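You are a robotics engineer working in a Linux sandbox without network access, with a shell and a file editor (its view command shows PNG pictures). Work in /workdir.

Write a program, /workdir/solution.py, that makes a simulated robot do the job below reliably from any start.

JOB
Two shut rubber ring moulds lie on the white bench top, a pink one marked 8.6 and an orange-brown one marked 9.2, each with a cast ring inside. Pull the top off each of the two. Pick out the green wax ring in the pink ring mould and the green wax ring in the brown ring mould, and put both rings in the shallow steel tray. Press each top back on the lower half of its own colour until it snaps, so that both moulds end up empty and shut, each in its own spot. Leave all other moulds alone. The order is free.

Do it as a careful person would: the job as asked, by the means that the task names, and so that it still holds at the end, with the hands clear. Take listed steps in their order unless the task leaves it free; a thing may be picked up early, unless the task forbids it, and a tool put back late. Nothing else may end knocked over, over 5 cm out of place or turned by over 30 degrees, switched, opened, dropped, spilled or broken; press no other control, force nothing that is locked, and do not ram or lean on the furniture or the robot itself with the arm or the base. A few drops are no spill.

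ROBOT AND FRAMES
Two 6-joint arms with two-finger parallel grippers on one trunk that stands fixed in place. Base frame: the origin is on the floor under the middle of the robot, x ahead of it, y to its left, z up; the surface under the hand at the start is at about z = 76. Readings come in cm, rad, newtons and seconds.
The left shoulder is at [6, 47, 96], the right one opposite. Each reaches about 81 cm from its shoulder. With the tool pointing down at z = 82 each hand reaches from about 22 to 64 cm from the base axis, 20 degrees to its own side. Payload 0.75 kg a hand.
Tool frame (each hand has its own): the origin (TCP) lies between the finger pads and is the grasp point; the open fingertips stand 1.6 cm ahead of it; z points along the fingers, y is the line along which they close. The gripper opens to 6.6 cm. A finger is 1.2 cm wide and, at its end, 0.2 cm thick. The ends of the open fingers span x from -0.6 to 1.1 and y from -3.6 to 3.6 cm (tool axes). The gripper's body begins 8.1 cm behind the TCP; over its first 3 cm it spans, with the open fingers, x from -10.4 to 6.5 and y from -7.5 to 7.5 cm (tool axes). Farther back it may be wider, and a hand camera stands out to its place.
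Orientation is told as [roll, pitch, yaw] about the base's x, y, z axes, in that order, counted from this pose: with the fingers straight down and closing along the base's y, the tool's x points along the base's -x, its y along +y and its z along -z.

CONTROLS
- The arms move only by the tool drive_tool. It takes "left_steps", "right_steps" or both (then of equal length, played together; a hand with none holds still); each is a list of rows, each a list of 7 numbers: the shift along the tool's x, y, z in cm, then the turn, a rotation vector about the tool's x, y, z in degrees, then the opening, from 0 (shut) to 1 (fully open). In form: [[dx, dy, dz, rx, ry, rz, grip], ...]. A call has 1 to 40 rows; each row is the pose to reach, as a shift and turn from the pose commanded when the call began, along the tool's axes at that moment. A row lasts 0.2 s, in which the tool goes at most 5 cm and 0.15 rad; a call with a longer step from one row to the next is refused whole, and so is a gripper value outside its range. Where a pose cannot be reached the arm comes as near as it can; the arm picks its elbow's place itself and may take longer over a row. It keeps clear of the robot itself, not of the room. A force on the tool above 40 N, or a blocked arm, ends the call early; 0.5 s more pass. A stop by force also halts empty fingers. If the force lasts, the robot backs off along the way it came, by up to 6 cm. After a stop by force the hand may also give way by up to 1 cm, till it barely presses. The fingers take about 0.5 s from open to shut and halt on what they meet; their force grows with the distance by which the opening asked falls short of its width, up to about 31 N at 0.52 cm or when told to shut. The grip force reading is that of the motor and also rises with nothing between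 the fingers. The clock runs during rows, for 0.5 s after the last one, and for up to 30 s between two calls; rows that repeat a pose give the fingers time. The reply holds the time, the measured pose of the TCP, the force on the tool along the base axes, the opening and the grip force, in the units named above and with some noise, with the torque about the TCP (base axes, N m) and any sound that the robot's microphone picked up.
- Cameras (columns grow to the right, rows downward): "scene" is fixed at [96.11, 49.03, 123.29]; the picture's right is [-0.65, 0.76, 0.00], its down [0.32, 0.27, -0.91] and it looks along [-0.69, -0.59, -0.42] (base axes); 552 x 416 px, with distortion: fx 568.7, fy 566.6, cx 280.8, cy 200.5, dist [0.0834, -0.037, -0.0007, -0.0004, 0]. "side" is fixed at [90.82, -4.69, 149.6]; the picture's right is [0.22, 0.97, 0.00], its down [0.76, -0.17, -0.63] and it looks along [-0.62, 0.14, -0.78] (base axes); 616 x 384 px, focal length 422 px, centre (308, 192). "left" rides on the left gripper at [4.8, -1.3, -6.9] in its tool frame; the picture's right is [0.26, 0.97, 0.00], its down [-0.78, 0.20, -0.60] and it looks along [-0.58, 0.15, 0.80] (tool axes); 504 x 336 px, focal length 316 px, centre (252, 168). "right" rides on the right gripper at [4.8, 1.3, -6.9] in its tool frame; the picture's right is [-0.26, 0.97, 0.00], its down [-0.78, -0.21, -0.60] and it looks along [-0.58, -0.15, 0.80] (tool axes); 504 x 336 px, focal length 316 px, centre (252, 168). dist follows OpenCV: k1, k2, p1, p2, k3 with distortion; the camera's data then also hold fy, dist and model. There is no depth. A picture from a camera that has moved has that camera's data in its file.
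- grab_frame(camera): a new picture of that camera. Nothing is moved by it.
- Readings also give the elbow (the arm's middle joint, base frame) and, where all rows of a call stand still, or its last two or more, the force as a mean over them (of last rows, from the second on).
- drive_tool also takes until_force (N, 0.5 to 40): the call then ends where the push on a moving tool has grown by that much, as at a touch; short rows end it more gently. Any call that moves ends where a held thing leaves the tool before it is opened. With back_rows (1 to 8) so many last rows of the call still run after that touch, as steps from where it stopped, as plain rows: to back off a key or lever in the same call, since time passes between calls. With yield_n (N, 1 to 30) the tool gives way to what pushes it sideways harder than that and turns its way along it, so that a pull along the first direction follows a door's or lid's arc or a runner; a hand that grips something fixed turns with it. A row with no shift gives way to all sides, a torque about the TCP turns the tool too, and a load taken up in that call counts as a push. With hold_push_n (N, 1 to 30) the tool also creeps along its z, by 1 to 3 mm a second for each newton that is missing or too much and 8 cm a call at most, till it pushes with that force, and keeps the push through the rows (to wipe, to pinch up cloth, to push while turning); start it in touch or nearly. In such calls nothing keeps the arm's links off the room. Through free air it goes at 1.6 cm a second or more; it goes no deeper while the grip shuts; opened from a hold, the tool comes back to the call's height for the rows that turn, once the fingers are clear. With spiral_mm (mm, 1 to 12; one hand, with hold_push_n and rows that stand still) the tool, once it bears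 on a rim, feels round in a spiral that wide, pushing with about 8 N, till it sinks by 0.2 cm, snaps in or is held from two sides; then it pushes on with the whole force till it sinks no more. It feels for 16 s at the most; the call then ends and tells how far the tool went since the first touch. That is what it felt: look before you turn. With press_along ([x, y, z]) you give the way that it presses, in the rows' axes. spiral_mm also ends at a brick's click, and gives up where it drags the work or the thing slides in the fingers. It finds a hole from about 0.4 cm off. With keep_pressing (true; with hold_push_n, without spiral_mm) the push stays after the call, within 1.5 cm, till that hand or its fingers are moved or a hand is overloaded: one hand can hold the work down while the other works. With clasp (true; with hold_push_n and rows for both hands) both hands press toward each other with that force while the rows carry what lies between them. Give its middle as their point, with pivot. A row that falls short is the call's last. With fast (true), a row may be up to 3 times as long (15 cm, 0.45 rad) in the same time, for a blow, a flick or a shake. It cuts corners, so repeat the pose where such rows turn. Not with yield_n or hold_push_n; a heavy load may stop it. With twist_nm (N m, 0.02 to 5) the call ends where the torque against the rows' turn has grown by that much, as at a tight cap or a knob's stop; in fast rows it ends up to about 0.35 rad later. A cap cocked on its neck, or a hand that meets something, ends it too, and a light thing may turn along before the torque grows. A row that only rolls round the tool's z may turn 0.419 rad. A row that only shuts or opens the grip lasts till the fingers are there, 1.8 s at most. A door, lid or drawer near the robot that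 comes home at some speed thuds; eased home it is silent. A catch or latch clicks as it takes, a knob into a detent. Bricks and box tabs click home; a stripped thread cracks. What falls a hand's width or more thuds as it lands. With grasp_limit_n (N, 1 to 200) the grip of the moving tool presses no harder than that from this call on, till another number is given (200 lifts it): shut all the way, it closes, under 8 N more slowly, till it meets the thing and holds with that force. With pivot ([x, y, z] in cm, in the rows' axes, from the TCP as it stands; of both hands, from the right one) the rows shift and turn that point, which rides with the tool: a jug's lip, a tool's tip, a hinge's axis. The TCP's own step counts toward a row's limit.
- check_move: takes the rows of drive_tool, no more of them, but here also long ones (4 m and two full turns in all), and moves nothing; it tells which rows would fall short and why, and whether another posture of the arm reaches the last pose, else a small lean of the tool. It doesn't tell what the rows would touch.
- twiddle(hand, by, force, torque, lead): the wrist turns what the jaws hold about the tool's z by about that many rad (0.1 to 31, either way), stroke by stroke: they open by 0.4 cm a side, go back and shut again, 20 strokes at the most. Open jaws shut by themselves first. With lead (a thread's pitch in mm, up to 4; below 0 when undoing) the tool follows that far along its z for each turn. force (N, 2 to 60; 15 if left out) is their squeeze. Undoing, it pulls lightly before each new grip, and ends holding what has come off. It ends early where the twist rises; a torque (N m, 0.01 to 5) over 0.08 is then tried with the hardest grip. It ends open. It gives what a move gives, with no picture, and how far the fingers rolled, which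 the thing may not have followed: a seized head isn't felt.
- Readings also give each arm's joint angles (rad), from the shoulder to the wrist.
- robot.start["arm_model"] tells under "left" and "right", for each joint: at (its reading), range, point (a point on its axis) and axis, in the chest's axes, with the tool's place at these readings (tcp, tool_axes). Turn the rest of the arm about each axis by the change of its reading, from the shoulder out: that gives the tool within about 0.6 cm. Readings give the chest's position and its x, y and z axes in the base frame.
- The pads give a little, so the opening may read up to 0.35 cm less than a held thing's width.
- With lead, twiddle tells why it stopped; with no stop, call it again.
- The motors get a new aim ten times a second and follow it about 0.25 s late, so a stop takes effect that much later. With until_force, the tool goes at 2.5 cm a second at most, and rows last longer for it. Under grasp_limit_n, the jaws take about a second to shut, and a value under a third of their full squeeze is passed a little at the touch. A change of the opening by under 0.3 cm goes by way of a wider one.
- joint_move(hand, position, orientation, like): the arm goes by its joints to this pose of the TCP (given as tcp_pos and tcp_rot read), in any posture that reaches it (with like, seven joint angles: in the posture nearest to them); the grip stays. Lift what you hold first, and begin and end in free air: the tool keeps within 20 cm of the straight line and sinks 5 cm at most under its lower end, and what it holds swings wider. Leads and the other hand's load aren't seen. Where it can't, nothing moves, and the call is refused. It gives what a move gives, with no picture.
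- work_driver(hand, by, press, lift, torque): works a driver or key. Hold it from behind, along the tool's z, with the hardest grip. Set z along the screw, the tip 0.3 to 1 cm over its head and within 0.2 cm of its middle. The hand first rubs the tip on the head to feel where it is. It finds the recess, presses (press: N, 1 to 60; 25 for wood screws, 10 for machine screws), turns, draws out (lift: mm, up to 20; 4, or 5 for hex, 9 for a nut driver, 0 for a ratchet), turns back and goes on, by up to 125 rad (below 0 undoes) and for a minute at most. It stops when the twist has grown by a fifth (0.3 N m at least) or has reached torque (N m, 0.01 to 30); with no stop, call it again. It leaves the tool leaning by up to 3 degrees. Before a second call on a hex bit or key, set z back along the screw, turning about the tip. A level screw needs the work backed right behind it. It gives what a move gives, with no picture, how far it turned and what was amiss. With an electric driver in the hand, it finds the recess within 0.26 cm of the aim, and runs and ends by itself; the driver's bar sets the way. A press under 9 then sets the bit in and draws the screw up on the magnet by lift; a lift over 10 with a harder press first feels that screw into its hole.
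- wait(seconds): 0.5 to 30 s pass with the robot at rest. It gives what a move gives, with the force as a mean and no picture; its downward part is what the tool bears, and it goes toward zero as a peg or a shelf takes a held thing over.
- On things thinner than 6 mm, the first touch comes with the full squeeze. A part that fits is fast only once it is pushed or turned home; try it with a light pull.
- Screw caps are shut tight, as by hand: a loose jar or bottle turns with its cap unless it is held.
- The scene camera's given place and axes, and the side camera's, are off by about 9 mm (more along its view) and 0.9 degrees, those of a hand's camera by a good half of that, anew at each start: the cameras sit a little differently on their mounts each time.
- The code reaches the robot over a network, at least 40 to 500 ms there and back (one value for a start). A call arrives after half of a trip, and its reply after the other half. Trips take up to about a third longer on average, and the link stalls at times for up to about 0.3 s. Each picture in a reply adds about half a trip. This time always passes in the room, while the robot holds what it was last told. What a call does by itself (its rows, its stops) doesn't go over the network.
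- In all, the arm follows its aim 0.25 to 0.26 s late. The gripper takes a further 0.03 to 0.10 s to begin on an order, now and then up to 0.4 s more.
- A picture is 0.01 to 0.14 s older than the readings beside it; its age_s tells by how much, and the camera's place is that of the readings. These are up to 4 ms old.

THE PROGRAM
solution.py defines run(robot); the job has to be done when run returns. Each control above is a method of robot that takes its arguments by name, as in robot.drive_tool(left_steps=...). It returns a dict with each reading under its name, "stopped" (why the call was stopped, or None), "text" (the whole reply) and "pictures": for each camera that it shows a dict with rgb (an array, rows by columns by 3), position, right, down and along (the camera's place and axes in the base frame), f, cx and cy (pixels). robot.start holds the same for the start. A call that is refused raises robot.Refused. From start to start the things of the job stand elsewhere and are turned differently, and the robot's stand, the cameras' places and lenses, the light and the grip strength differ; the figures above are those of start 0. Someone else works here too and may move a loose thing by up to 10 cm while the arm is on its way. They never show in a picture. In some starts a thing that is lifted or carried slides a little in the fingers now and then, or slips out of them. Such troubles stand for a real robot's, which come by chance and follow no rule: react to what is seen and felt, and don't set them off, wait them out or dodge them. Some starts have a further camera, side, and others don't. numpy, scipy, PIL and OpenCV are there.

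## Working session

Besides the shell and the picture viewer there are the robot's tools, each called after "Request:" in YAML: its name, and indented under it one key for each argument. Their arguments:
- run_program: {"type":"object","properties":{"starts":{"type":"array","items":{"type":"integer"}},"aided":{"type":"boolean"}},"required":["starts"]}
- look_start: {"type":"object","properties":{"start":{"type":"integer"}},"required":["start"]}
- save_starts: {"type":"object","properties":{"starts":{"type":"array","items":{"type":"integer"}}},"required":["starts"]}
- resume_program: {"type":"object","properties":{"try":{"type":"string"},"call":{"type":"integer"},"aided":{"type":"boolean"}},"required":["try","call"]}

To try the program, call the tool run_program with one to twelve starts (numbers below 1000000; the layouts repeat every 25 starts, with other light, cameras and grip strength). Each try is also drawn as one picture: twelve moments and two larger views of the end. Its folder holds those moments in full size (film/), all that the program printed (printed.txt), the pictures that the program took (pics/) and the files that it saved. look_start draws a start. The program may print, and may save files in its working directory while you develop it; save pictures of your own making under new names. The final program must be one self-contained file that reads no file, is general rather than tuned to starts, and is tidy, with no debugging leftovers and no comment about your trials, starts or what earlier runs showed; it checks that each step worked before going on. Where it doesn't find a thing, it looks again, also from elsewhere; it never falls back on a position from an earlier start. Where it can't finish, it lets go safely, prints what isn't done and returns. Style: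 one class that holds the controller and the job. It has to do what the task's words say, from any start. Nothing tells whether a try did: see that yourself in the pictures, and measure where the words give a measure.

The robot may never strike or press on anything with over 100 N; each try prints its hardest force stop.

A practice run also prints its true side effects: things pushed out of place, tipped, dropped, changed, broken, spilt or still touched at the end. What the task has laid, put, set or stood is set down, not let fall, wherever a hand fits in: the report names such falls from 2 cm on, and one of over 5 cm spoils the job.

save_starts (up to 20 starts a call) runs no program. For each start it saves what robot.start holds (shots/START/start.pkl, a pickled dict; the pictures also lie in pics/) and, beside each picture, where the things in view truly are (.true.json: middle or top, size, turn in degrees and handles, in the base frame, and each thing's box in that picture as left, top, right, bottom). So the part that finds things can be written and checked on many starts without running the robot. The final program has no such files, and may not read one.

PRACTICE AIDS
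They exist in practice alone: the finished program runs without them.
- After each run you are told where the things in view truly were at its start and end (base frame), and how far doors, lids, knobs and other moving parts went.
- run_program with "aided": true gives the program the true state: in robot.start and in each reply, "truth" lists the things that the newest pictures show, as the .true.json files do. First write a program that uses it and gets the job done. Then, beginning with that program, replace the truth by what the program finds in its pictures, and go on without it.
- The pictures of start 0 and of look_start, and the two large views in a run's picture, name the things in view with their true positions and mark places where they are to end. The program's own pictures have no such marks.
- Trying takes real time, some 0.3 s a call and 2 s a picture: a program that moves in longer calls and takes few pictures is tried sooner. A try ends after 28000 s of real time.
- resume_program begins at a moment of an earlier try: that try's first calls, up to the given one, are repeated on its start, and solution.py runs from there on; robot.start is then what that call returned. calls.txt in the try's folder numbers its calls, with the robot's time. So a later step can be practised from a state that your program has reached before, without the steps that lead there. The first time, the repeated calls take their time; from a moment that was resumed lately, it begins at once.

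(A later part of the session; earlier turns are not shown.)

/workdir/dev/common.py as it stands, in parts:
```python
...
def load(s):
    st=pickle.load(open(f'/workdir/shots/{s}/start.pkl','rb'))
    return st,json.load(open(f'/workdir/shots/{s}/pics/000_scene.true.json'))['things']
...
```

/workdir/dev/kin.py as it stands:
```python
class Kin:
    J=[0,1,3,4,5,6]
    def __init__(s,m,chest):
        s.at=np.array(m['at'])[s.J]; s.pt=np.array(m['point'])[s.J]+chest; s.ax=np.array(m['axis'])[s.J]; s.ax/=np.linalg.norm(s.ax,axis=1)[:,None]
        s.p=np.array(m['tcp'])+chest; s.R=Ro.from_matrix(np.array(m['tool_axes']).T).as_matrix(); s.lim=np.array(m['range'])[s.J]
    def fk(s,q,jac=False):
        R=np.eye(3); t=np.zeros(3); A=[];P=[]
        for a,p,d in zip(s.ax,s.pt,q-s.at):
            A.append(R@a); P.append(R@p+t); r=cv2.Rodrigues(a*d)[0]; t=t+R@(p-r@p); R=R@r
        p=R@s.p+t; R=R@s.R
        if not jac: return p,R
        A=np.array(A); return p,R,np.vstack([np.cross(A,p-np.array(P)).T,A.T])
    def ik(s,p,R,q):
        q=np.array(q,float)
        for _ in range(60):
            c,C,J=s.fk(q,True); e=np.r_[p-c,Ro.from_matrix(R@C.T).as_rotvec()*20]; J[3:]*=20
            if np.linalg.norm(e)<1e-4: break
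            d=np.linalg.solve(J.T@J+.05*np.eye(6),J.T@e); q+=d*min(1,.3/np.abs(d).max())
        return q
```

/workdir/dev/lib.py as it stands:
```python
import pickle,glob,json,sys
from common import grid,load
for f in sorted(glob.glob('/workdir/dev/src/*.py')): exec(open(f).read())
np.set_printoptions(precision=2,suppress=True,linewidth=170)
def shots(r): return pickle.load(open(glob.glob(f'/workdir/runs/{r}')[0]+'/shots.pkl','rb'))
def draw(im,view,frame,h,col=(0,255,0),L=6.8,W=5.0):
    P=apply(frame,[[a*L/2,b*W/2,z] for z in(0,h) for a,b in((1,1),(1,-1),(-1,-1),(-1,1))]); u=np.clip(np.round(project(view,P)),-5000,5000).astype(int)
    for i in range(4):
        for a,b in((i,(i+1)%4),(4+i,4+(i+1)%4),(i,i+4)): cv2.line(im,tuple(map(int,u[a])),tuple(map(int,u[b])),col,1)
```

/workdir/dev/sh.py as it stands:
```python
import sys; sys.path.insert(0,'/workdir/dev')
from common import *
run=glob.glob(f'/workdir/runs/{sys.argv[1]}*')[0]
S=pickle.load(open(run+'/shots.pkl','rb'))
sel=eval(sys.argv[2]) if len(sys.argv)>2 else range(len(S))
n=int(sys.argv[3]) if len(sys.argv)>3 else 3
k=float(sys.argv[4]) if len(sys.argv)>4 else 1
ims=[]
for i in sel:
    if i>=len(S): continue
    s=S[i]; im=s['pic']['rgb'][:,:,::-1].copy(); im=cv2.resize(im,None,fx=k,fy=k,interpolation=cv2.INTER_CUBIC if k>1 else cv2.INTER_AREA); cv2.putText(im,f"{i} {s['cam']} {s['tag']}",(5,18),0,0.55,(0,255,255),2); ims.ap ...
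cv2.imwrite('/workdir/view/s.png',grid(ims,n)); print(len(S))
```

```bash
cd /workdir && python3 dev/sh.py 007_start7 "range(0,40)" 4 0.8; cat dev/t4.py; cat runs/007_start7/log.txt | cut -c1-260 | head -80; nproc; free -g
```

```text
23
from lib import *
exec(open('kin.py').read().replace('Ro.','Rotation.'))
from scipy.optimize._numdiff import approx_derivative
D=pickle.load(open('D.pkl','rb'))
V=[]
for n,st in enumerate((0,9,13)):
    S=shots(f'008_start{st}')[8:]; am=load(st)[0]['arm_model']
    M=sorted([t for t in load(st)[1] if t['name']=='ring mould' and t['centre'][0]<50],key=lambda t:t['centre'][1])
    for i,s in enumerate(S):
        if i in(10,): continue
        h=s['cam']; k=Kin(am[h],np.array([0,0,96.])); T=read_pose(s['read'],h); q=k.ik(T[:3,3],T[:3,:3],np.array(s['read'][h+'_joint angles'])[k.J])
        t=M[s['tag']=='pink']; c,v,d,F=D[13*n+i]
        V.append(dict(g=2*n+(h=='right'),k=k,q=q,mt=np.linalg.inv(T)@v['pose'],d=d@v['pose'][:3,:3],G=flat(*t['centre'][:2],76,t['yaw']+90),c=int(c=='brown')))
def miss(C,d,sh):
    d=d@C[:3,:3].T; n=np.cross(d[:,None],np.eye(3)); n/=np.linalg.norm(n,axis=2,keepdims=True); o=[]
    for L,W,z0,z1,r in((sh[0],sh[1],0,1.78,sh[5]),(sh[2],sh[3],1.75,sh[4],sh[6])):
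        eye=C[:3,3]-(0,0,(z0+z1)/2); o.append((np.abs(n@eye)-np.abs(n)@(np.array([L,W,z1-z0])/2-r)).max(1)-r)
    return np.min(o,0)*316/np.linalg.norm(eye)
N=12+6*12
def cam(z,i):
    v=V[i]; x=z[12+12*v['g']:24+12*v['g']]
    return np.linalg.inv(v['G'])@pose(*v['k'].fk(v['q']+x[:6]+z[N+6*i:N+6*i+6]))@v['mt']@pose((0,0,10))@pose(x[6:9],spin(x[9:]))@pose((0,0,-10))
sg=np.radians([.1,.1,.1,.3,.3,.3])
def f(z,sc):
    o=[miss(cam(z,i),v['d'],z[:7])/sc for i,v in enumerate(V)]; o=np.concatenate(o)
    return np.r_[.3*np.sign(o)*np.sqrt(np.log1p(o*o)),(z[:12]-z0[:12])/.15,z[12:N]/np.tile([.05]*6+[.04,.04,.06,.004,.004,.003],6),z[N:]/np.tile(sg,len(V))]
z0=np.r_[[6.8,5,6.8,5,3.3,.2,.2,0,0,0,0,0],np.zeros(72+6*len(V))]; sp=[]
for i,v in enumerate(V):
    r=np.zeros((len(v['d']),len(z0)),bool); r[:,:7]=1; r[:,12+12*v['g']:24+12*v['g']]=1; r[:,N+6*i:N+6*i+6]=1; sp.append(r)
sp=np.vstack(sp+[np.eye(len(z0),dtype=bool)]); z=z0.copy()
for sc in(30,8,2,.5):
  for it in range(12):
    J=approx_derivative(f,z,sparsity=sp,method='2-point',args=(sc,)); z=z-.6*np.linalg.solve((J.T@J).toarray(),J.T@f(z,sc))
print(np.round(z[:12],3).reshape(2,6).tolist()); print(z[12:N].reshape(6,12)*([57.3]*6+[1]*3+[57.3]*3)); print('nuis',np.degrees(z[N:].reshape(-1,6)).std(0))

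for st in (0,13):
  S=shots(f'008_start{st}')
  for h in HANDS:
    m=np.array([(np.linalg.inv(read_pose(s['read'],h))@camera_pose(s['pic']))[:3,3] for s in S if s['cam']==h]); print(np.median(m,0),m.std(0), (np.linalg.inv(read_pose(load(st)[0],h))@camera_pose(load(st)[0]['pictures'][h]))[:3,3])
print([round(float(np.median(abs(miss(cam(z,i),v['d'],z[:7])))),2) for i,v in enumerate(V)])
swing right [0.92 0.37 1.25 0.   1.54 0.92] [ 0.55  0.31  1.84  1.    0.8  -1.69]
6.6  right p[ 39.86 -11.81  91.12] err[-0.14  0.19 -0.88] rerr[-0.7   1.31  0.27] F[15.1, 10.0, -3.4] T[-0.05, 0.21, 0.27] open 6.62 gf 0.0 q[0.555, 0.339, 0.0, 1.833, 0.995, 0.805, -1.676] stop=None snd=[]
swing left [ 0.68  0.27  1.47 -0.    1.41  0.68] [0.79 0.48 1.33 0.28 1.09 2.26]
10.4  left p[40.04  6.36 94.29] err[0.04 0.36 0.29] rerr[ 0.17 -0.22 -0.43] F[-10.6, 11.2, -0.9] T[0.32, 0.2, -0.16] open 6.6 gf 0.0 q[0.784, 0.468, 0.0, 1.339, 0.272, 1.101, 2.251] stop=None snd=[]
12.0  right to [40.   -6.57 81.42] err [-0.1  -0.05  0.05] [0.09 0.   0.07] F[-10.1, -9.4, 5.7] open 6.62 gf 0.0
13.9  right to [40.   -3.03 77.88] err [-0.02  0.04  0.15] [ 0.09 -0.08  0.1 ] F[-10.4, -11.8, 7.6] open 6.62 gf 0.1
14.8  right to [40.   -3.03 77.88] err [0.06 0.12 0.15] [ 0.09 -0.12  0.  ] F[-8.5, -10.8, 8.4] open 6.62 gf 0.0
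15.6  right to [40.   -3.03 77.88] err [0.07 0.12 0.14] [ 0.09  0.08 -0.42] F[-0.2, 0.1, 6.1] open 6.61 gf 0.0
16.5  right to [40.   -3.03 77.88] err [0.06 0.11 0.14] [ 0.26  0.16 -0.34] F[0.5, 2.5, 3.9] open 6.54 gf 0.1
17.3  right to [40.   -3.03 77.88] err [0.05 0.09 0.13] [ 0.32  0.36 -0.42] F[0.9, 1.0, 6.7] open 6.54 gf 0.0
18.1  right to [40.   -3.03 77.88] err [0.05 0.08 0.13] [ 0.32  0.36 -0.42] F[-0.3, 1.5, 5.9] open 6.54 gf 0.1
19.6  right p[39.7  -2.87 78.  ] err[-0.1   0.77  1.32] rerr[1.4  0.35 0.02] F[-3.7, -1.4, 9.4] T[0.38, 0.56, 0.27] open 4.98 gf 31.1 q[0.724, 0.747, 0.0, 1.642, 1.307, 0.59, -1.93] stop=None snd=[]
      {'name': 'ring mould', 'centre': [40.0, 14.0, 77.0], 'yaw': -90.0, 'tilt': 0, 'foot_top_z': [76.0, 78.0]}
      {'name': 'wax ring', 'centre': [41.1, 14.0, 77.6], 'yaw': -90.0, 'tilt': 4, 'foot_top_z': [76.9, 78.3]}
      {'name': 'ring mould', 'centre': [39.6, 0.2, 77.0], 'yaw': -2.0, 'tilt': 0, 'foot_top_z': [76.0, 78.1]}
      {'name': 'mould top', 'centre': [39.6, 0.2, 78.5], 'yaw': -2.0, 'tilt': 0, 'foot_top_z': [77.7, 79.3]}
      {'name': 'mould top', 'centre': [40.0, 14.0, 78.5], 'yaw': -90.0, 'tilt': 0, 'foot_top_z': [77.8, 79.3]}
21.3  left to [40.    2.22 83.56] err [0.16 0.06 0.05] [ 0.12 -0.11 -0.06] F[-10.1, 14.0, 2.6] open 6.6 gf 0.1
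23.1  left to [40.    0.85 79.8 ] err [0.07 0.05 0.06] [ 0.12 -0.22 -0.14] F[-11.2, 12.2, 5.0] open 6.6 gf 0.1
23.9  left to [40.    0.85 79.8 ] err [ 0.07 -0.08  0.04] [-0.11 -0.38 -0.14] F[-5.3, 7.7, 5.0] open 6.6 gf 0.0
24.8  left to [40.    0.85 79.8 ] err [-0.05 -0.09  0.03] [-0.17  0.11 -0.03] F[-9.3, 10.8, 3.1] open 6.6 gf 0.1
25.6  left to [40.    0.85 79.8 ] err [ 0.   -0.01  0.02] [ 0.12 -0.11 -0.06] F[-1.1, 1.3, 2.1] open 6.6 gf 0.0
27.2  left p[39.92  0.82 79.78] err[ 0.16 -0.07  0.51] rerr[-0.35 -0.44 -0.05] F[-11.4, 11.1, 2.3] T[-0.29, -0.32, 0.13] open 4.99 gf 31.3 q[0.86, 0.794, 0.0, 1.269, 0.304, 0.836, 2.25] stop=None snd=[]
      {'name': 'ring mould', 'centre': [40.0, 14.0, 77.0], 'yaw': -90.0, 'tilt': 0, 'foot_top_z': [76.0, 78.0]}
      {'name': 'wax ring', 'centre': [41.1, 14.0, 77.6], 'yaw': -90.0, 'tilt': 4, 'foot_top_z': [76.9, 78.3]}
      {'name': 'ring mould', 'centre': [39.8, 0.1, 77.0], 'yaw': -2.0, 'tilt': 0, 'foot_top_z': [76.0, 78.1]}
      {'name': 'mould top', 'centre': [39.7, 0.1, 78.5], 'yaw': -2.0, 'tilt': 0, 'foot_top_z': [77.7, 79.3]}
      {'name': 'mould top', 'centre': [40.0, 14.0, 78.5], 'yaw': -90.0, 'tilt': 0, 'foot_top_z': [77.8, 79.3]}
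   TEXT ['heard: pop'] None
   KEYS {'heard': 'pop'}
28.5 pull left to [40.    0.85 80.2 ] err [-0.12  0.05 -0.23] [0.4  0.54 0.1 ] F[-0.1, -2.0, -8.1] open 4.99 gf 31.1
28.5  right p[39.82 -2.89 77.99] err[0.02 0.75 1.31] rerr[ 1.4   0.23 -0.1 ] F[-1.8, -0.4, 7.9] T[0.16, 0.43, 0.16] open 4.96 gf 31.3 q[0.724, 0.747, 0.0, 1.641, 1.304, 0.586, -1.929] stop=None snd=[('heard', 'pop')]
29.3 pull left to [40.    0.85 80.6 ] err [-0.04  0.04 -0.48] [0.4  0.38 0.05] F[10.1, -14.4, -8.1] open 4.99 gf 30.9
29.3  right p[39.83 -2.89 77.99] err[0.03 0.75 1.31] rerr[ 1.34  0.23 -0.1 ] F[-2.7, 0.0, 8.4] T[0.17, 0.5, 0.19] open 4.96 gf 31.4 q[0.724, 0.747, 0.0, 1.641, 1.304, 0.586, -1.929] stop=None snd=[]
      {'name': 'ring mould', 'centre': [40.0, 14.0, 77.0], 'yaw': -90.0, 'tilt': 0, 'foot_top_z': [76.0, 78.0]}
      {'name': 'wax ring', 'centre': [41.1, 14.0, 77.6], 'yaw': -90.0, 'tilt': 4, 'foot_top_z': [76.9, 78.3]}
      {'name': 'ring mould', 'centre': [39.8, 0.1, 77.0], 'yaw': -2.0, 'tilt': 0, 'foot_top_z': [76.0, 78.1]}
      {'name': 'mould top', 'centre': [39.8, 0.2, 78.8], 'yaw': -2.0, 'tilt': 0, 'foot_top_z': [78.1, 79.6]}
      {'name': 'mould top', 'centre': [40.0, 14.0, 78.5], 'yaw': -90.0, 'tilt': 0, 'foot_top_z': [77.8, 79.3]}
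30.4 pull left to [40.    0.85 81.  ] err [ 0.    0.16 -0.51] [ 0.58 -0.   -0.27] F[5.9, -9.3, -8.6] open 4.99 gf 31.2
30.4  right p[39.84 -2.89 77.99] err[0.04 0.75 1.31] rerr[ 1.34  0.15 -0.18] F[-2.0, 0.6, 8.4] T[0.11, 0.41, 0.18] open 4.95 gf 30.7 q[0.723, 0.747, 0.0, 1.641, 1.304, 0.586, -1.929] stop=None snd=[]
31.2 pull left to [40.    0.85 81.4 ] err [-0.05  0.16 -0.56] [ 0.52  0.27 -0.2 ] F[10.4, -13.8, -8.0] open 4.99 gf 30.6
31.2  right p[39.84 -2.89 77.99] err[0.04 0.75 1.31] rerr[ 1.34  0.15 -0.18] F[-2.0, -0.6, 8.0] T[0.16, 0.46, 0.13] open 4.95 gf 30.6 q[0.723, 0.747, 0.0, 1.641, 1.304, 0.586, -1.929] stop=None snd=[]
      {'name': 'ring mould', 'centre': [40.0, 14.0, 77.0], 'yaw': -90.0, 'tilt': 0, 'foot_top_z': [76.0, 78.0]}
      {'name': 'wax ring', 'centre': [41.1, 14.0, 77.6], 'yaw': -90.0, 'tilt': 4, 'foot_top_z': [76.9, 78.3]}
      {'name': 'ring mould', 'centre': [39.8, 0.1, 77.0], 'yaw': -2.0, 'tilt': 0, 'foot_top_z': [76.0, 78.1]}
      {'name': 'wax ring', 'centre': [39.8, 1.2, 77.6], 'yaw': -4.0, 'tilt': 4, 'foot_top_z': [76.9, 78.3]}
      {'name': 'mould top', 'centre': [39.8, 0.3, 79.6], 'yaw': -2.0, 'tilt': 0, 'foot_top_z': [78.8, 80.4]}
      {'name': 'mould top', 'centre': [40.0, 14.0, 78.5], 'yaw': -90.0, 'tilt': 0, 'foot_top_z': [77.8, 79.3]}
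32.2 pull left to [40.    0.85 81.8 ] err [-0.1   0.08 -0.57] [0.52 0.76 0.03] F[0.3, -1.1, -9.7] open 4.99 gf 31.5
32.2  right p[39.85 -2.89 77.99] err[0.05 0.75 1.31] rerr[ 1.34  0.15 -0.18] F[-2.0, 0.3, 9.0] T[0.14, 0.39, 0.06] open 4.95 gf 31.2 q[0.723, 0.747, 0.0, 1.641, 1.304, 0.585, -1.929] stop=None snd=[]
33.0 pull left to [40.    0.85 82.2 ] err [ 0.07  0.1  -0.52] [0.52 0.16 0.35] F[13.8, -15.3, -6.6] open 4.99 gf 30.8
33.0  right p[39.85 -2.89 77.99] err[0.05 0.75 1.31] rerr[ 1.34  0.15 -0.18] F[-1.6, 0.0, 8.0] T[0.15, 0.34, 0.07] open 4.95 gf 30.8 q[0.723, 0.747, 0.0, 1.641, 1.304, 0.585, -1.929] stop=None snd=[]
      {'name': 'ring mould', 'centre': [40.0, 14.0, 77.0], 'yaw': -90.0, 'tilt': 0, 'foot_top_z': [76.0, 78.0]}
      {'name': 'wax ring', 'centre': [41.1, 14.0, 77.6], 'yaw': -90.0, 'tilt': 4, 'foot_top_z': [76.9, 78.3]}
      {'name': 'ring mould', 'centre': [39.8, 0.1, 77.0], 'yaw': -2.0, 'tilt': 0, 'foot_top_z': [76.0, 78.1]}
      {'name': 'wax ring', 'centre': [39.8, 1.2, 77.6], 'yaw': -4.0, 'tilt': 4, 'foot_top_z': [76.9, 78.3]}
      {'name': 'mould top', 'centre': [39.9, 0.3, 80.5], 'yaw': -2.0, 'tilt': 0, 'foot_top_z': [79.7, 81.3]}
      {'name': 'mould top', 'centre': [40.0, 14.0, 78.5], 'yaw': -90.0, 'tilt': 0, 'foot_top_z': [77.8, 79.3]}
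34.0 pull left to [40.    0.85 82.6 ] err [-0.17  0.27 -0.73] [ 0.8   0.76 -0.09] F[6.3, -7.4, -7.5] open 4.99 gf 30.6
34.0  right p[39.85 -2.89 77.99] err[0.05 0.75 1.31] rerr[ 1.34  0.15 -0.18] F[-1.5, -1.1, 8.2] T[0.17, 0.34, 0.07] open 4.95 gf 31.1 q[0.723, 0.747, 0.0, 1.641, 1.304, 0.585, -1.929] stop=None snd=[]
34.8 pull left to [40.    0.85 83.  ] err [-0.02  0.26 -0.8 ] [1.09 0.38 0.28] F[-2.9, 4.0, -11.7] open 4.99 gf 31.2
34.8  right p[39.86 -2.9  77.99] err[0.06 0.74 1.31] rerr[ 1.34  0.15 -0.18] F[-1.4, 0.3, 9.7] T[0.12, 0.27, 0.07] open 4.94 gf 31.0 q[0.723, 0.747, 0.0, 1.641, 1.304, 0.585, -1.929] stop=None snd=[]
      {'name': 'ring mould', 'centre': [40.0, 14.0, 77.0], 'yaw': -90.0, 'tilt': 0, 'foot_top_z': [76.0, 78.0]}
      {'name': 'wax ring', 'centre': [41.1, 14.0, 77.6], 'yaw': -90.0, 'tilt': 4, 'foot_top_z': [76.9, 78.3]}
      {'name': 'ring mould', 'centre': [39.8, 0.1, 77.0], 'yaw': -2.0, 'tilt': 0, 'foot_top_z': [76.0, 78.1]}
      {'name': 'wax ring', 'centre': [39.8, 1.2, 77.6], 'yaw': -4.0, 'tilt': 4, 'foot_top_z': [76.9, 78.3]}
      {'name': 'mould top', 'centre': [39.9, 0.4, 81.0], 'yaw': -2.0, 'tilt': 1, 'foot_top_z': [80.1, 81.8]}
      {'name': 'mould top', 'centre': [40.0, 14.0, 78.5], 'yaw': -90.0, 'tilt': 0, 'foot_top_z': [77.8, 79.3]}
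36.3  left to [40.   10.85 85.8 ] err [ 0.2  -0.16 -0.  ] [-0.11 -0.    0.07] F[14.1, -11.9, -4.3] open 4.99 gf 30.8
      {'name': 'ring mould', 'centre': [40.0, 14.0, 77.0], 'yaw': -90.0, 'tilt': 0, 'foot_top_z': [76.0, 78.0]}
      {'name': 'wax ring', 'centre': [41.1, 14.0, 77.6], 'yaw': -90.0, 'tilt': 4, 'foot_top_z': [76.9, 78.3]}
      {'name': 'ring mould', 'centre': [39.8, 0.1, 77.0], 'yaw': -2.0, 'tilt': 0, 'foot_top_z': [76.0, 78.1]}
      {'name': 'wax ring', 'centre': [39.8, 1.2, 77.6], 'yaw': -4.0, 'tilt': 4, 'foot_top_z': [76.9, 78.3]}
      {'name': 'mould top', 'centre': [40.0, 10.1, 84.6], 'yaw': -2.0, 'tilt': 0, 'foot_top_z': [83.8, 85.4]}
      {'name': 'mould top', 'centre': [40.0, 14.0, 78.5], 'yaw': -90.0, 'tilt': 0, 'foot_top_z': [77.8, 79.3]}
38.2  left to [40.   20.85 91.8 ] err [0.02 0.03 0.32] [-0.4   0.16  0.07] F[13.0, -7.3, -3.3] open 4.99 gf 30.7
40.4  right p[39.93 -2.83 78.05] err[0.13 0.81 1.37] rerr[ 1.68 -0.21 -0.03] F[1.5, 1.0, 0.3] T[-0.08, -0.17, -0.01] open 6.52 gf 0.0 q[0.723, 0.747, 0.0, 1.641, 1.316, 0.585, -1.944] stop=None snd=[]
41.5  right to [40.   -6.57 81.42] err [-0.16  0.08  0.07] [-0.19 -0.37  0.34] F[11.5, 9.3, -9.1] open 6.52 gf 0.1
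43.5  right to [40. -3. 83.] err [ 0.02 -0.09 -0.19] [-0.43 -0.17  0.33] F[-14.3, -17.7, 0.9] open 6.52 gf 0.1
2
               total        used        free      shared  buff/cache   available
Mem:               3           0           3           0           0           3
Swap:              0           0           0
```

View /workdir/view/s.png

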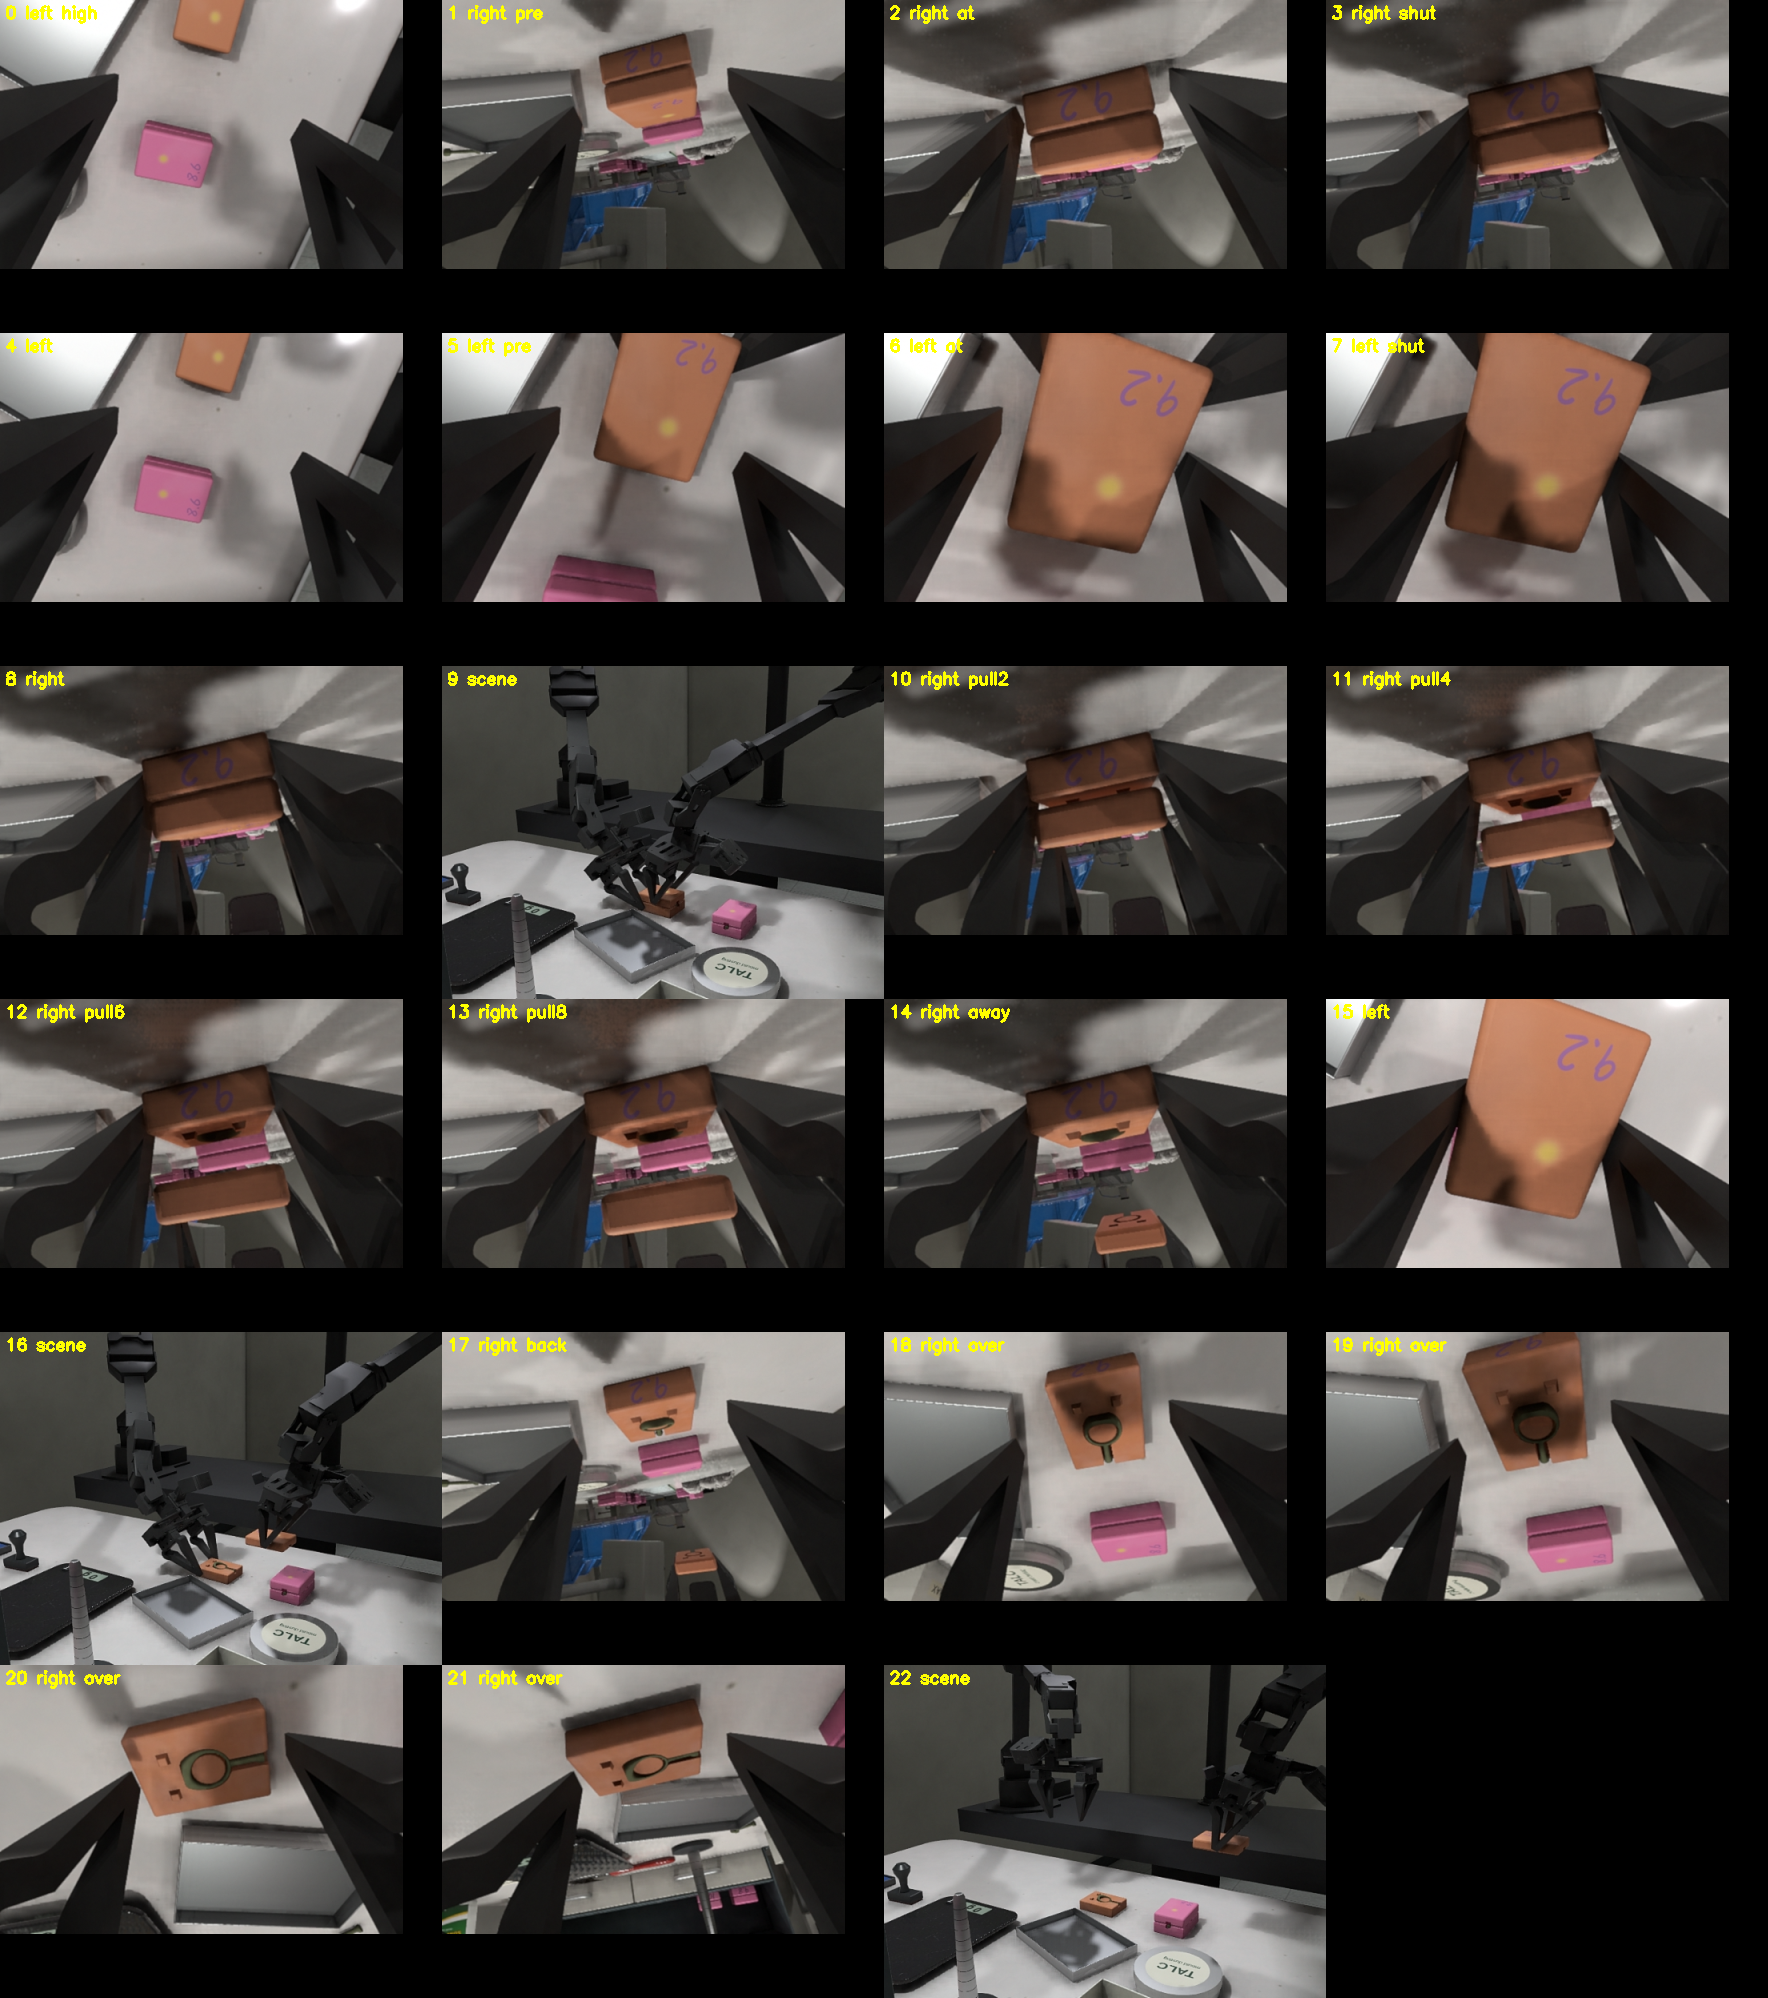

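View /workdir/start0/pics/000_side.png

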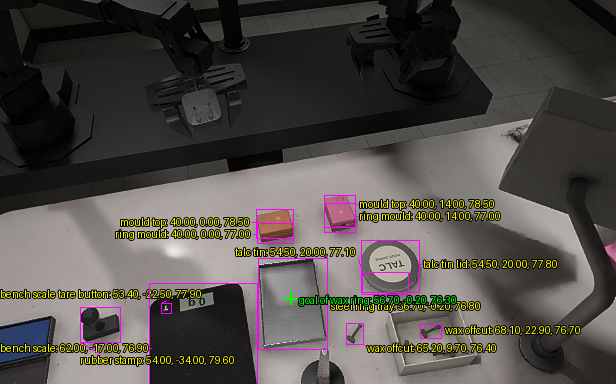

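```bash
cd /workdir && python3 - <<'E'
import sys; sys.path.insert(0,'dev')
from lib import *
st,tr=load(0)
for h in HANDS:
    for k,v in st['arm_model'][h].items(): print(h,k,np.array(v).round(3).tolist())
print({k:v for k,v in st['pictures']['left'].items() if k!='rgb'})
for s in range(25):
    st,tr=load(s); print(s,st['left_tcp_pos'],st['left_tcp_rot'],st['right_tcp_pos'],st['chest position'],list(st['pictures']))
print([ (t['name'],t.get('centre')) for t in load(0)[1]])
E
cat runs/007_start7/calls.txt | tail -30
```

```text
left at [0.699, 0.094, 0.0, 1.436, 0.002, 1.622, 0.697]
left range [[-3.054, 3.054], [-1.815, 1.222], [0.0, 0.0], [0.035, 3.107], [-3.054, 3.054], [-1.833, 2.199], [-3.054, 3.054]]
left point [[6.0, 47.0, -4.81], [6.0, 47.0, 0.0], [6.0, 47.0, 0.0], [12.7, 41.37, 29.31], [28.0, 28.52, 30.12], [35.66, 22.09, 30.52], [35.55, 22.15, 20.05]]
left axis [[0.0, 0.0, -1.0], [0.643, 0.766, 0.0], [0.0, 0.0, 0.0], [0.643, 0.766, 0.0], [-0.765, 0.643, -0.041], [0.643, 0.766, -0.002], [0.01, -0.005, 1.0]]
28 28.5 s drive_tool
29 29.3 s drive_tool
30 29.4 s grab_frame
31 30.4 s drive_tool
32 31.2 s drive_tool
33 31.3 s grab_frame
34 32.2 s drive_tool
35 33.0 s drive_tool
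36 33.1 s grab_frame
37 34.0 s drive_tool
38 34.8 s drive_tool
39 34.9 s grab_frame
40 36.3 s drive_tool
41 36.4 s grab_frame
42 36.6 s grab_frame
43 36.7 s grab_frame
44 38.2 s drive_tool
45 40.4 s drive_tool
46 41.5 s drive_tool
47 41.5 s grab_frame
48 43.5 s drive_tool
49 43.6 s grab_frame
50 44.4 s drive_tool
51 44.5 s grab_frame
52 48.0 s drive_tool
53 48.1 s grab_frame
54 49.8 s drive_tool
55 49.9 s grab_frame
56 51.7 s drive_tool
57 51.8 s grab_frameTraceback (most recent call last):
  File "<stdin>", line 5, in <module>
numpy._core._exceptions._UFuncOutputCastingError: Cannot cast ufunc 'multiply' output from dtype('float64') to dtype('bool') with casting rule 'same_kind'
```

```bash
cd /workdir && python3 - <<'E'
import sys; sys.path.insert(0,'dev')
from lib import *
st,tr=load(0)
for h in HANDS:
    for k,v in st['arm_model'][h].items(): print(h,k,v)
print({k:v for k,v in st['pictures']['left'].items() if k!='rgb'})
for s in range(25):
    st,tr=load(s); print(s,st['left_tcp_pos'],st['left_tcp_rot'],st['right_tcp_pos'],st['chest position'],len(st['pictures']))
E
```

```text
left at [0.69866, 0.09425, 0.0, 1.43588, 0.00209, 1.62228, 0.69743]
left range [[-3.05433, 3.05433], [-1.81514, 1.22173], [0.0, 0.0], [0.03491, 3.10669], [-3.05433, 3.05433], [-1.8326, 2.19911], [-3.05433, 3.05433]]
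left point [[6.0, 47.0, -4.81], [6.0, 47.0, 0.0], [6.0, 47.0, 0.0], [12.7, 41.37, 29.31], [28.0, 28.52, 30.12], [35.66, 22.09, 30.52], [35.55, 22.15, 20.05]]
left axis [[0.0, 0.0, -1.0], [0.6432, 0.7657, 0.0], [0.0, 0.0, 0.0], [0.6432, 0.7657, 0.0], [-0.7651, 0.6426, -0.0406], [0.6432, 0.7657, -0.0021], [0.0096, -0.0054, 0.9999]]
left slides [False, False, False, False, False, False, False]
left tcp [35.47, 22.2, 10.55]
left tool_axes [[-1.0, 0.0005, 0.0088], [0.0006, 1.0, 0.0053], [-0.0088, 0.0054, -0.9999]]
right at [0.9355, 0.43668, 0.0, 1.11387, 0.00017, 1.60378, 0.93829]
right range [[-3.05433, 3.05433], [-1.81514, 1.22173], [0.0, 0.0], [0.03491, 3.10669], [-3.05433, 3.05433], [-1.8326, 2.19911], [-3.05433, 3.05433]]
right point [[6.0, -47.0, -4.8], [6.0, -47.0, 0.0], [6.0, -47.0, 0.0], [16.73, -32.44, 24.67], [28.6, -16.35, 25.07], [34.53, -8.3, 25.27], [34.45, -8.41, 14.79]]
right axis [[0.0, 0.0, 1.0], [-0.8049, 0.5934, 0.0], [0.0, 0.0, 0.0], [-0.8049, 0.5934, 0.0], [0.5933, 0.8047, 0.0201], [-0.8049, 0.5934, 0.0002], [-0.0079, -0.0103, -0.9999]]
right slides [False, False, False, False, False, False, False]
right tcp [34.38, -8.51, 5.3]
right tool_axes [[-1.0, 0.0037, 0.007], [0.0036, 0.9999, -0.0103], [-0.0071, -0.0103, -0.9999]]
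{'position': array([ 30.78,  20.97, 113.51]), 'right': array([-0.26,  0.97,  0.01]), 'down': array([0.78, 0.2 , 0.59]), 'along': array([ 0.57,  0.16, -0.81]), 'f': 316.1, 'cx': 252.0, 'cy': 168.0, 'age_s': 0.051}
0 [35.47, 22.19, 106.55] [0.005, 0.009, 0.0] [34.38, -8.51, 101.28] [-0.01, -0.0, 95.99] 4
1 [31.67, 15.91, 105.32] [0.01, 0.007, -0.002] [34.4, -8.22, 103.2] [0.0, -0.0, 96.0] 4
2 [43.83, 29.28, 102.96] [0.005, 0.011, -0.002] [27.38, -9.6, 106.83] [-0.0, -0.0, 96.01] 4
3 [43.77, 27.23, 101.69] [0.003, 0.009, -0.002] [27.88, -8.04, 107.1] [-0.0, -0.0, 96.0] 4
4 [36.47, 27.32, 108.01] [0.003, 0.007, -0.002] [34.35, -8.34, 99.35] [-0.0, -0.0, 95.98] 4
5 [43.2, 23.85, 99.46] [0.007, 0.01, -0.002] [34.06, -9.61, 101.45] [-0.0, -0.01, 95.99] 4
6 [32.49, 14.19, 103.65] [0.011, 0.007, 0.0] [26.35, -12.05, 108.39] [0.01, -0.01, 95.98] 4
7 [39.54, 20.05, 98.21] [0.008, 0.009, -0.001] [33.82, -10.38, 100.62] [-0.0, -0.0, 96.0] 4
8 [34.69, 23.51, 106.63] [0.009, 0.009, 0.0] [33.83, -10.33, 100.37] [0.0, 0.01, 95.99] 4
9 [36.27, 20.95, 102.61] [0.009, 0.007, 0.0] [27.59, -8.9, 105.53] [-0.02, 0.0, 95.99] 4
10 [37.03, 19.54, 101.72] [0.009, 0.009, 0.0] [27.51, -9.09, 105.4] [0.02, -0.02, 96.01] 4
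11 [36.78, 19.92, 102.59] [0.007, 0.007, -0.001] [33.75, -10.7, 98.43] [-0.0, 0.01, 95.99] 4
12 [36.03, 21.31, 104.53] [0.009, 0.007, -0.001] [34.39, -8.37, 100.0] [0.01, -0.01, 95.99] 4
13 [44.03, 32.86, 98.71] [0.005, 0.009, -0.002] [27.75, -8.5, 105.8] [0.02, -0.01, 96.0] 4
14 [38.12, 17.15, 98.53] [0.01, 0.011, -0.002] [26.09, -12.69, 108.06] [0.0, -0.0, 96.0] 4
15 [32.99, 12.95, 100.8] [0.009, 0.005, -0.002] [39.37, -14.0, 96.17] [-0.0, 0.01, 96.02] 4
16 [31.13, 16.94, 108.96] [0.007, 0.007, 0.0] [33.9, -10.24, 100.55] [0.01, 0.0, 95.99] 4
17 [36.62, 26.74, 104.25] [0.003, 0.007, 0.0] [28.33, -6.09, 105.96] [0.0, 0.01, 95.99] 4
18 [31.46, 16.34, 109.16] [0.01, 0.007, 0.0] [34.93, -5.75, 102.19] [0.02, -0.0, 96.02] 4
19 [35.98, 21.4, 102.58] [0.007, 0.007, 0.0] [27.41, -9.37, 106.53] [0.01, -0.0, 96.0] 4
20 [36.27, 20.88, 104.48] [0.007, 0.009, -0.002] [27.15, -10.31, 106.45] [0.0, 0.01, 96.01] 4
21 [32.7, 13.65, 104.07] [0.011, 0.009, 0.0] [32.99, -12.86, 100.05] [-0.01, -0.0, 96.01] 4
22 [31.48, 16.3, 106.36] [0.01, 0.007, 0.0] [33.74, -10.87, 102.7] [-0.0, 0.0, 96.0] 4
23 [31.5, 16.12, 104.87] [0.009, 0.008, -0.002] [27.08, -10.35, 105.95] [-0.02, 0.01, 96.01] 4
24 [42.38, 24.76, 98.38] [0.007, 0.011, -0.002] [34.12, -9.44, 101.42] [-0.0, -0.0, 96.01] 4
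```

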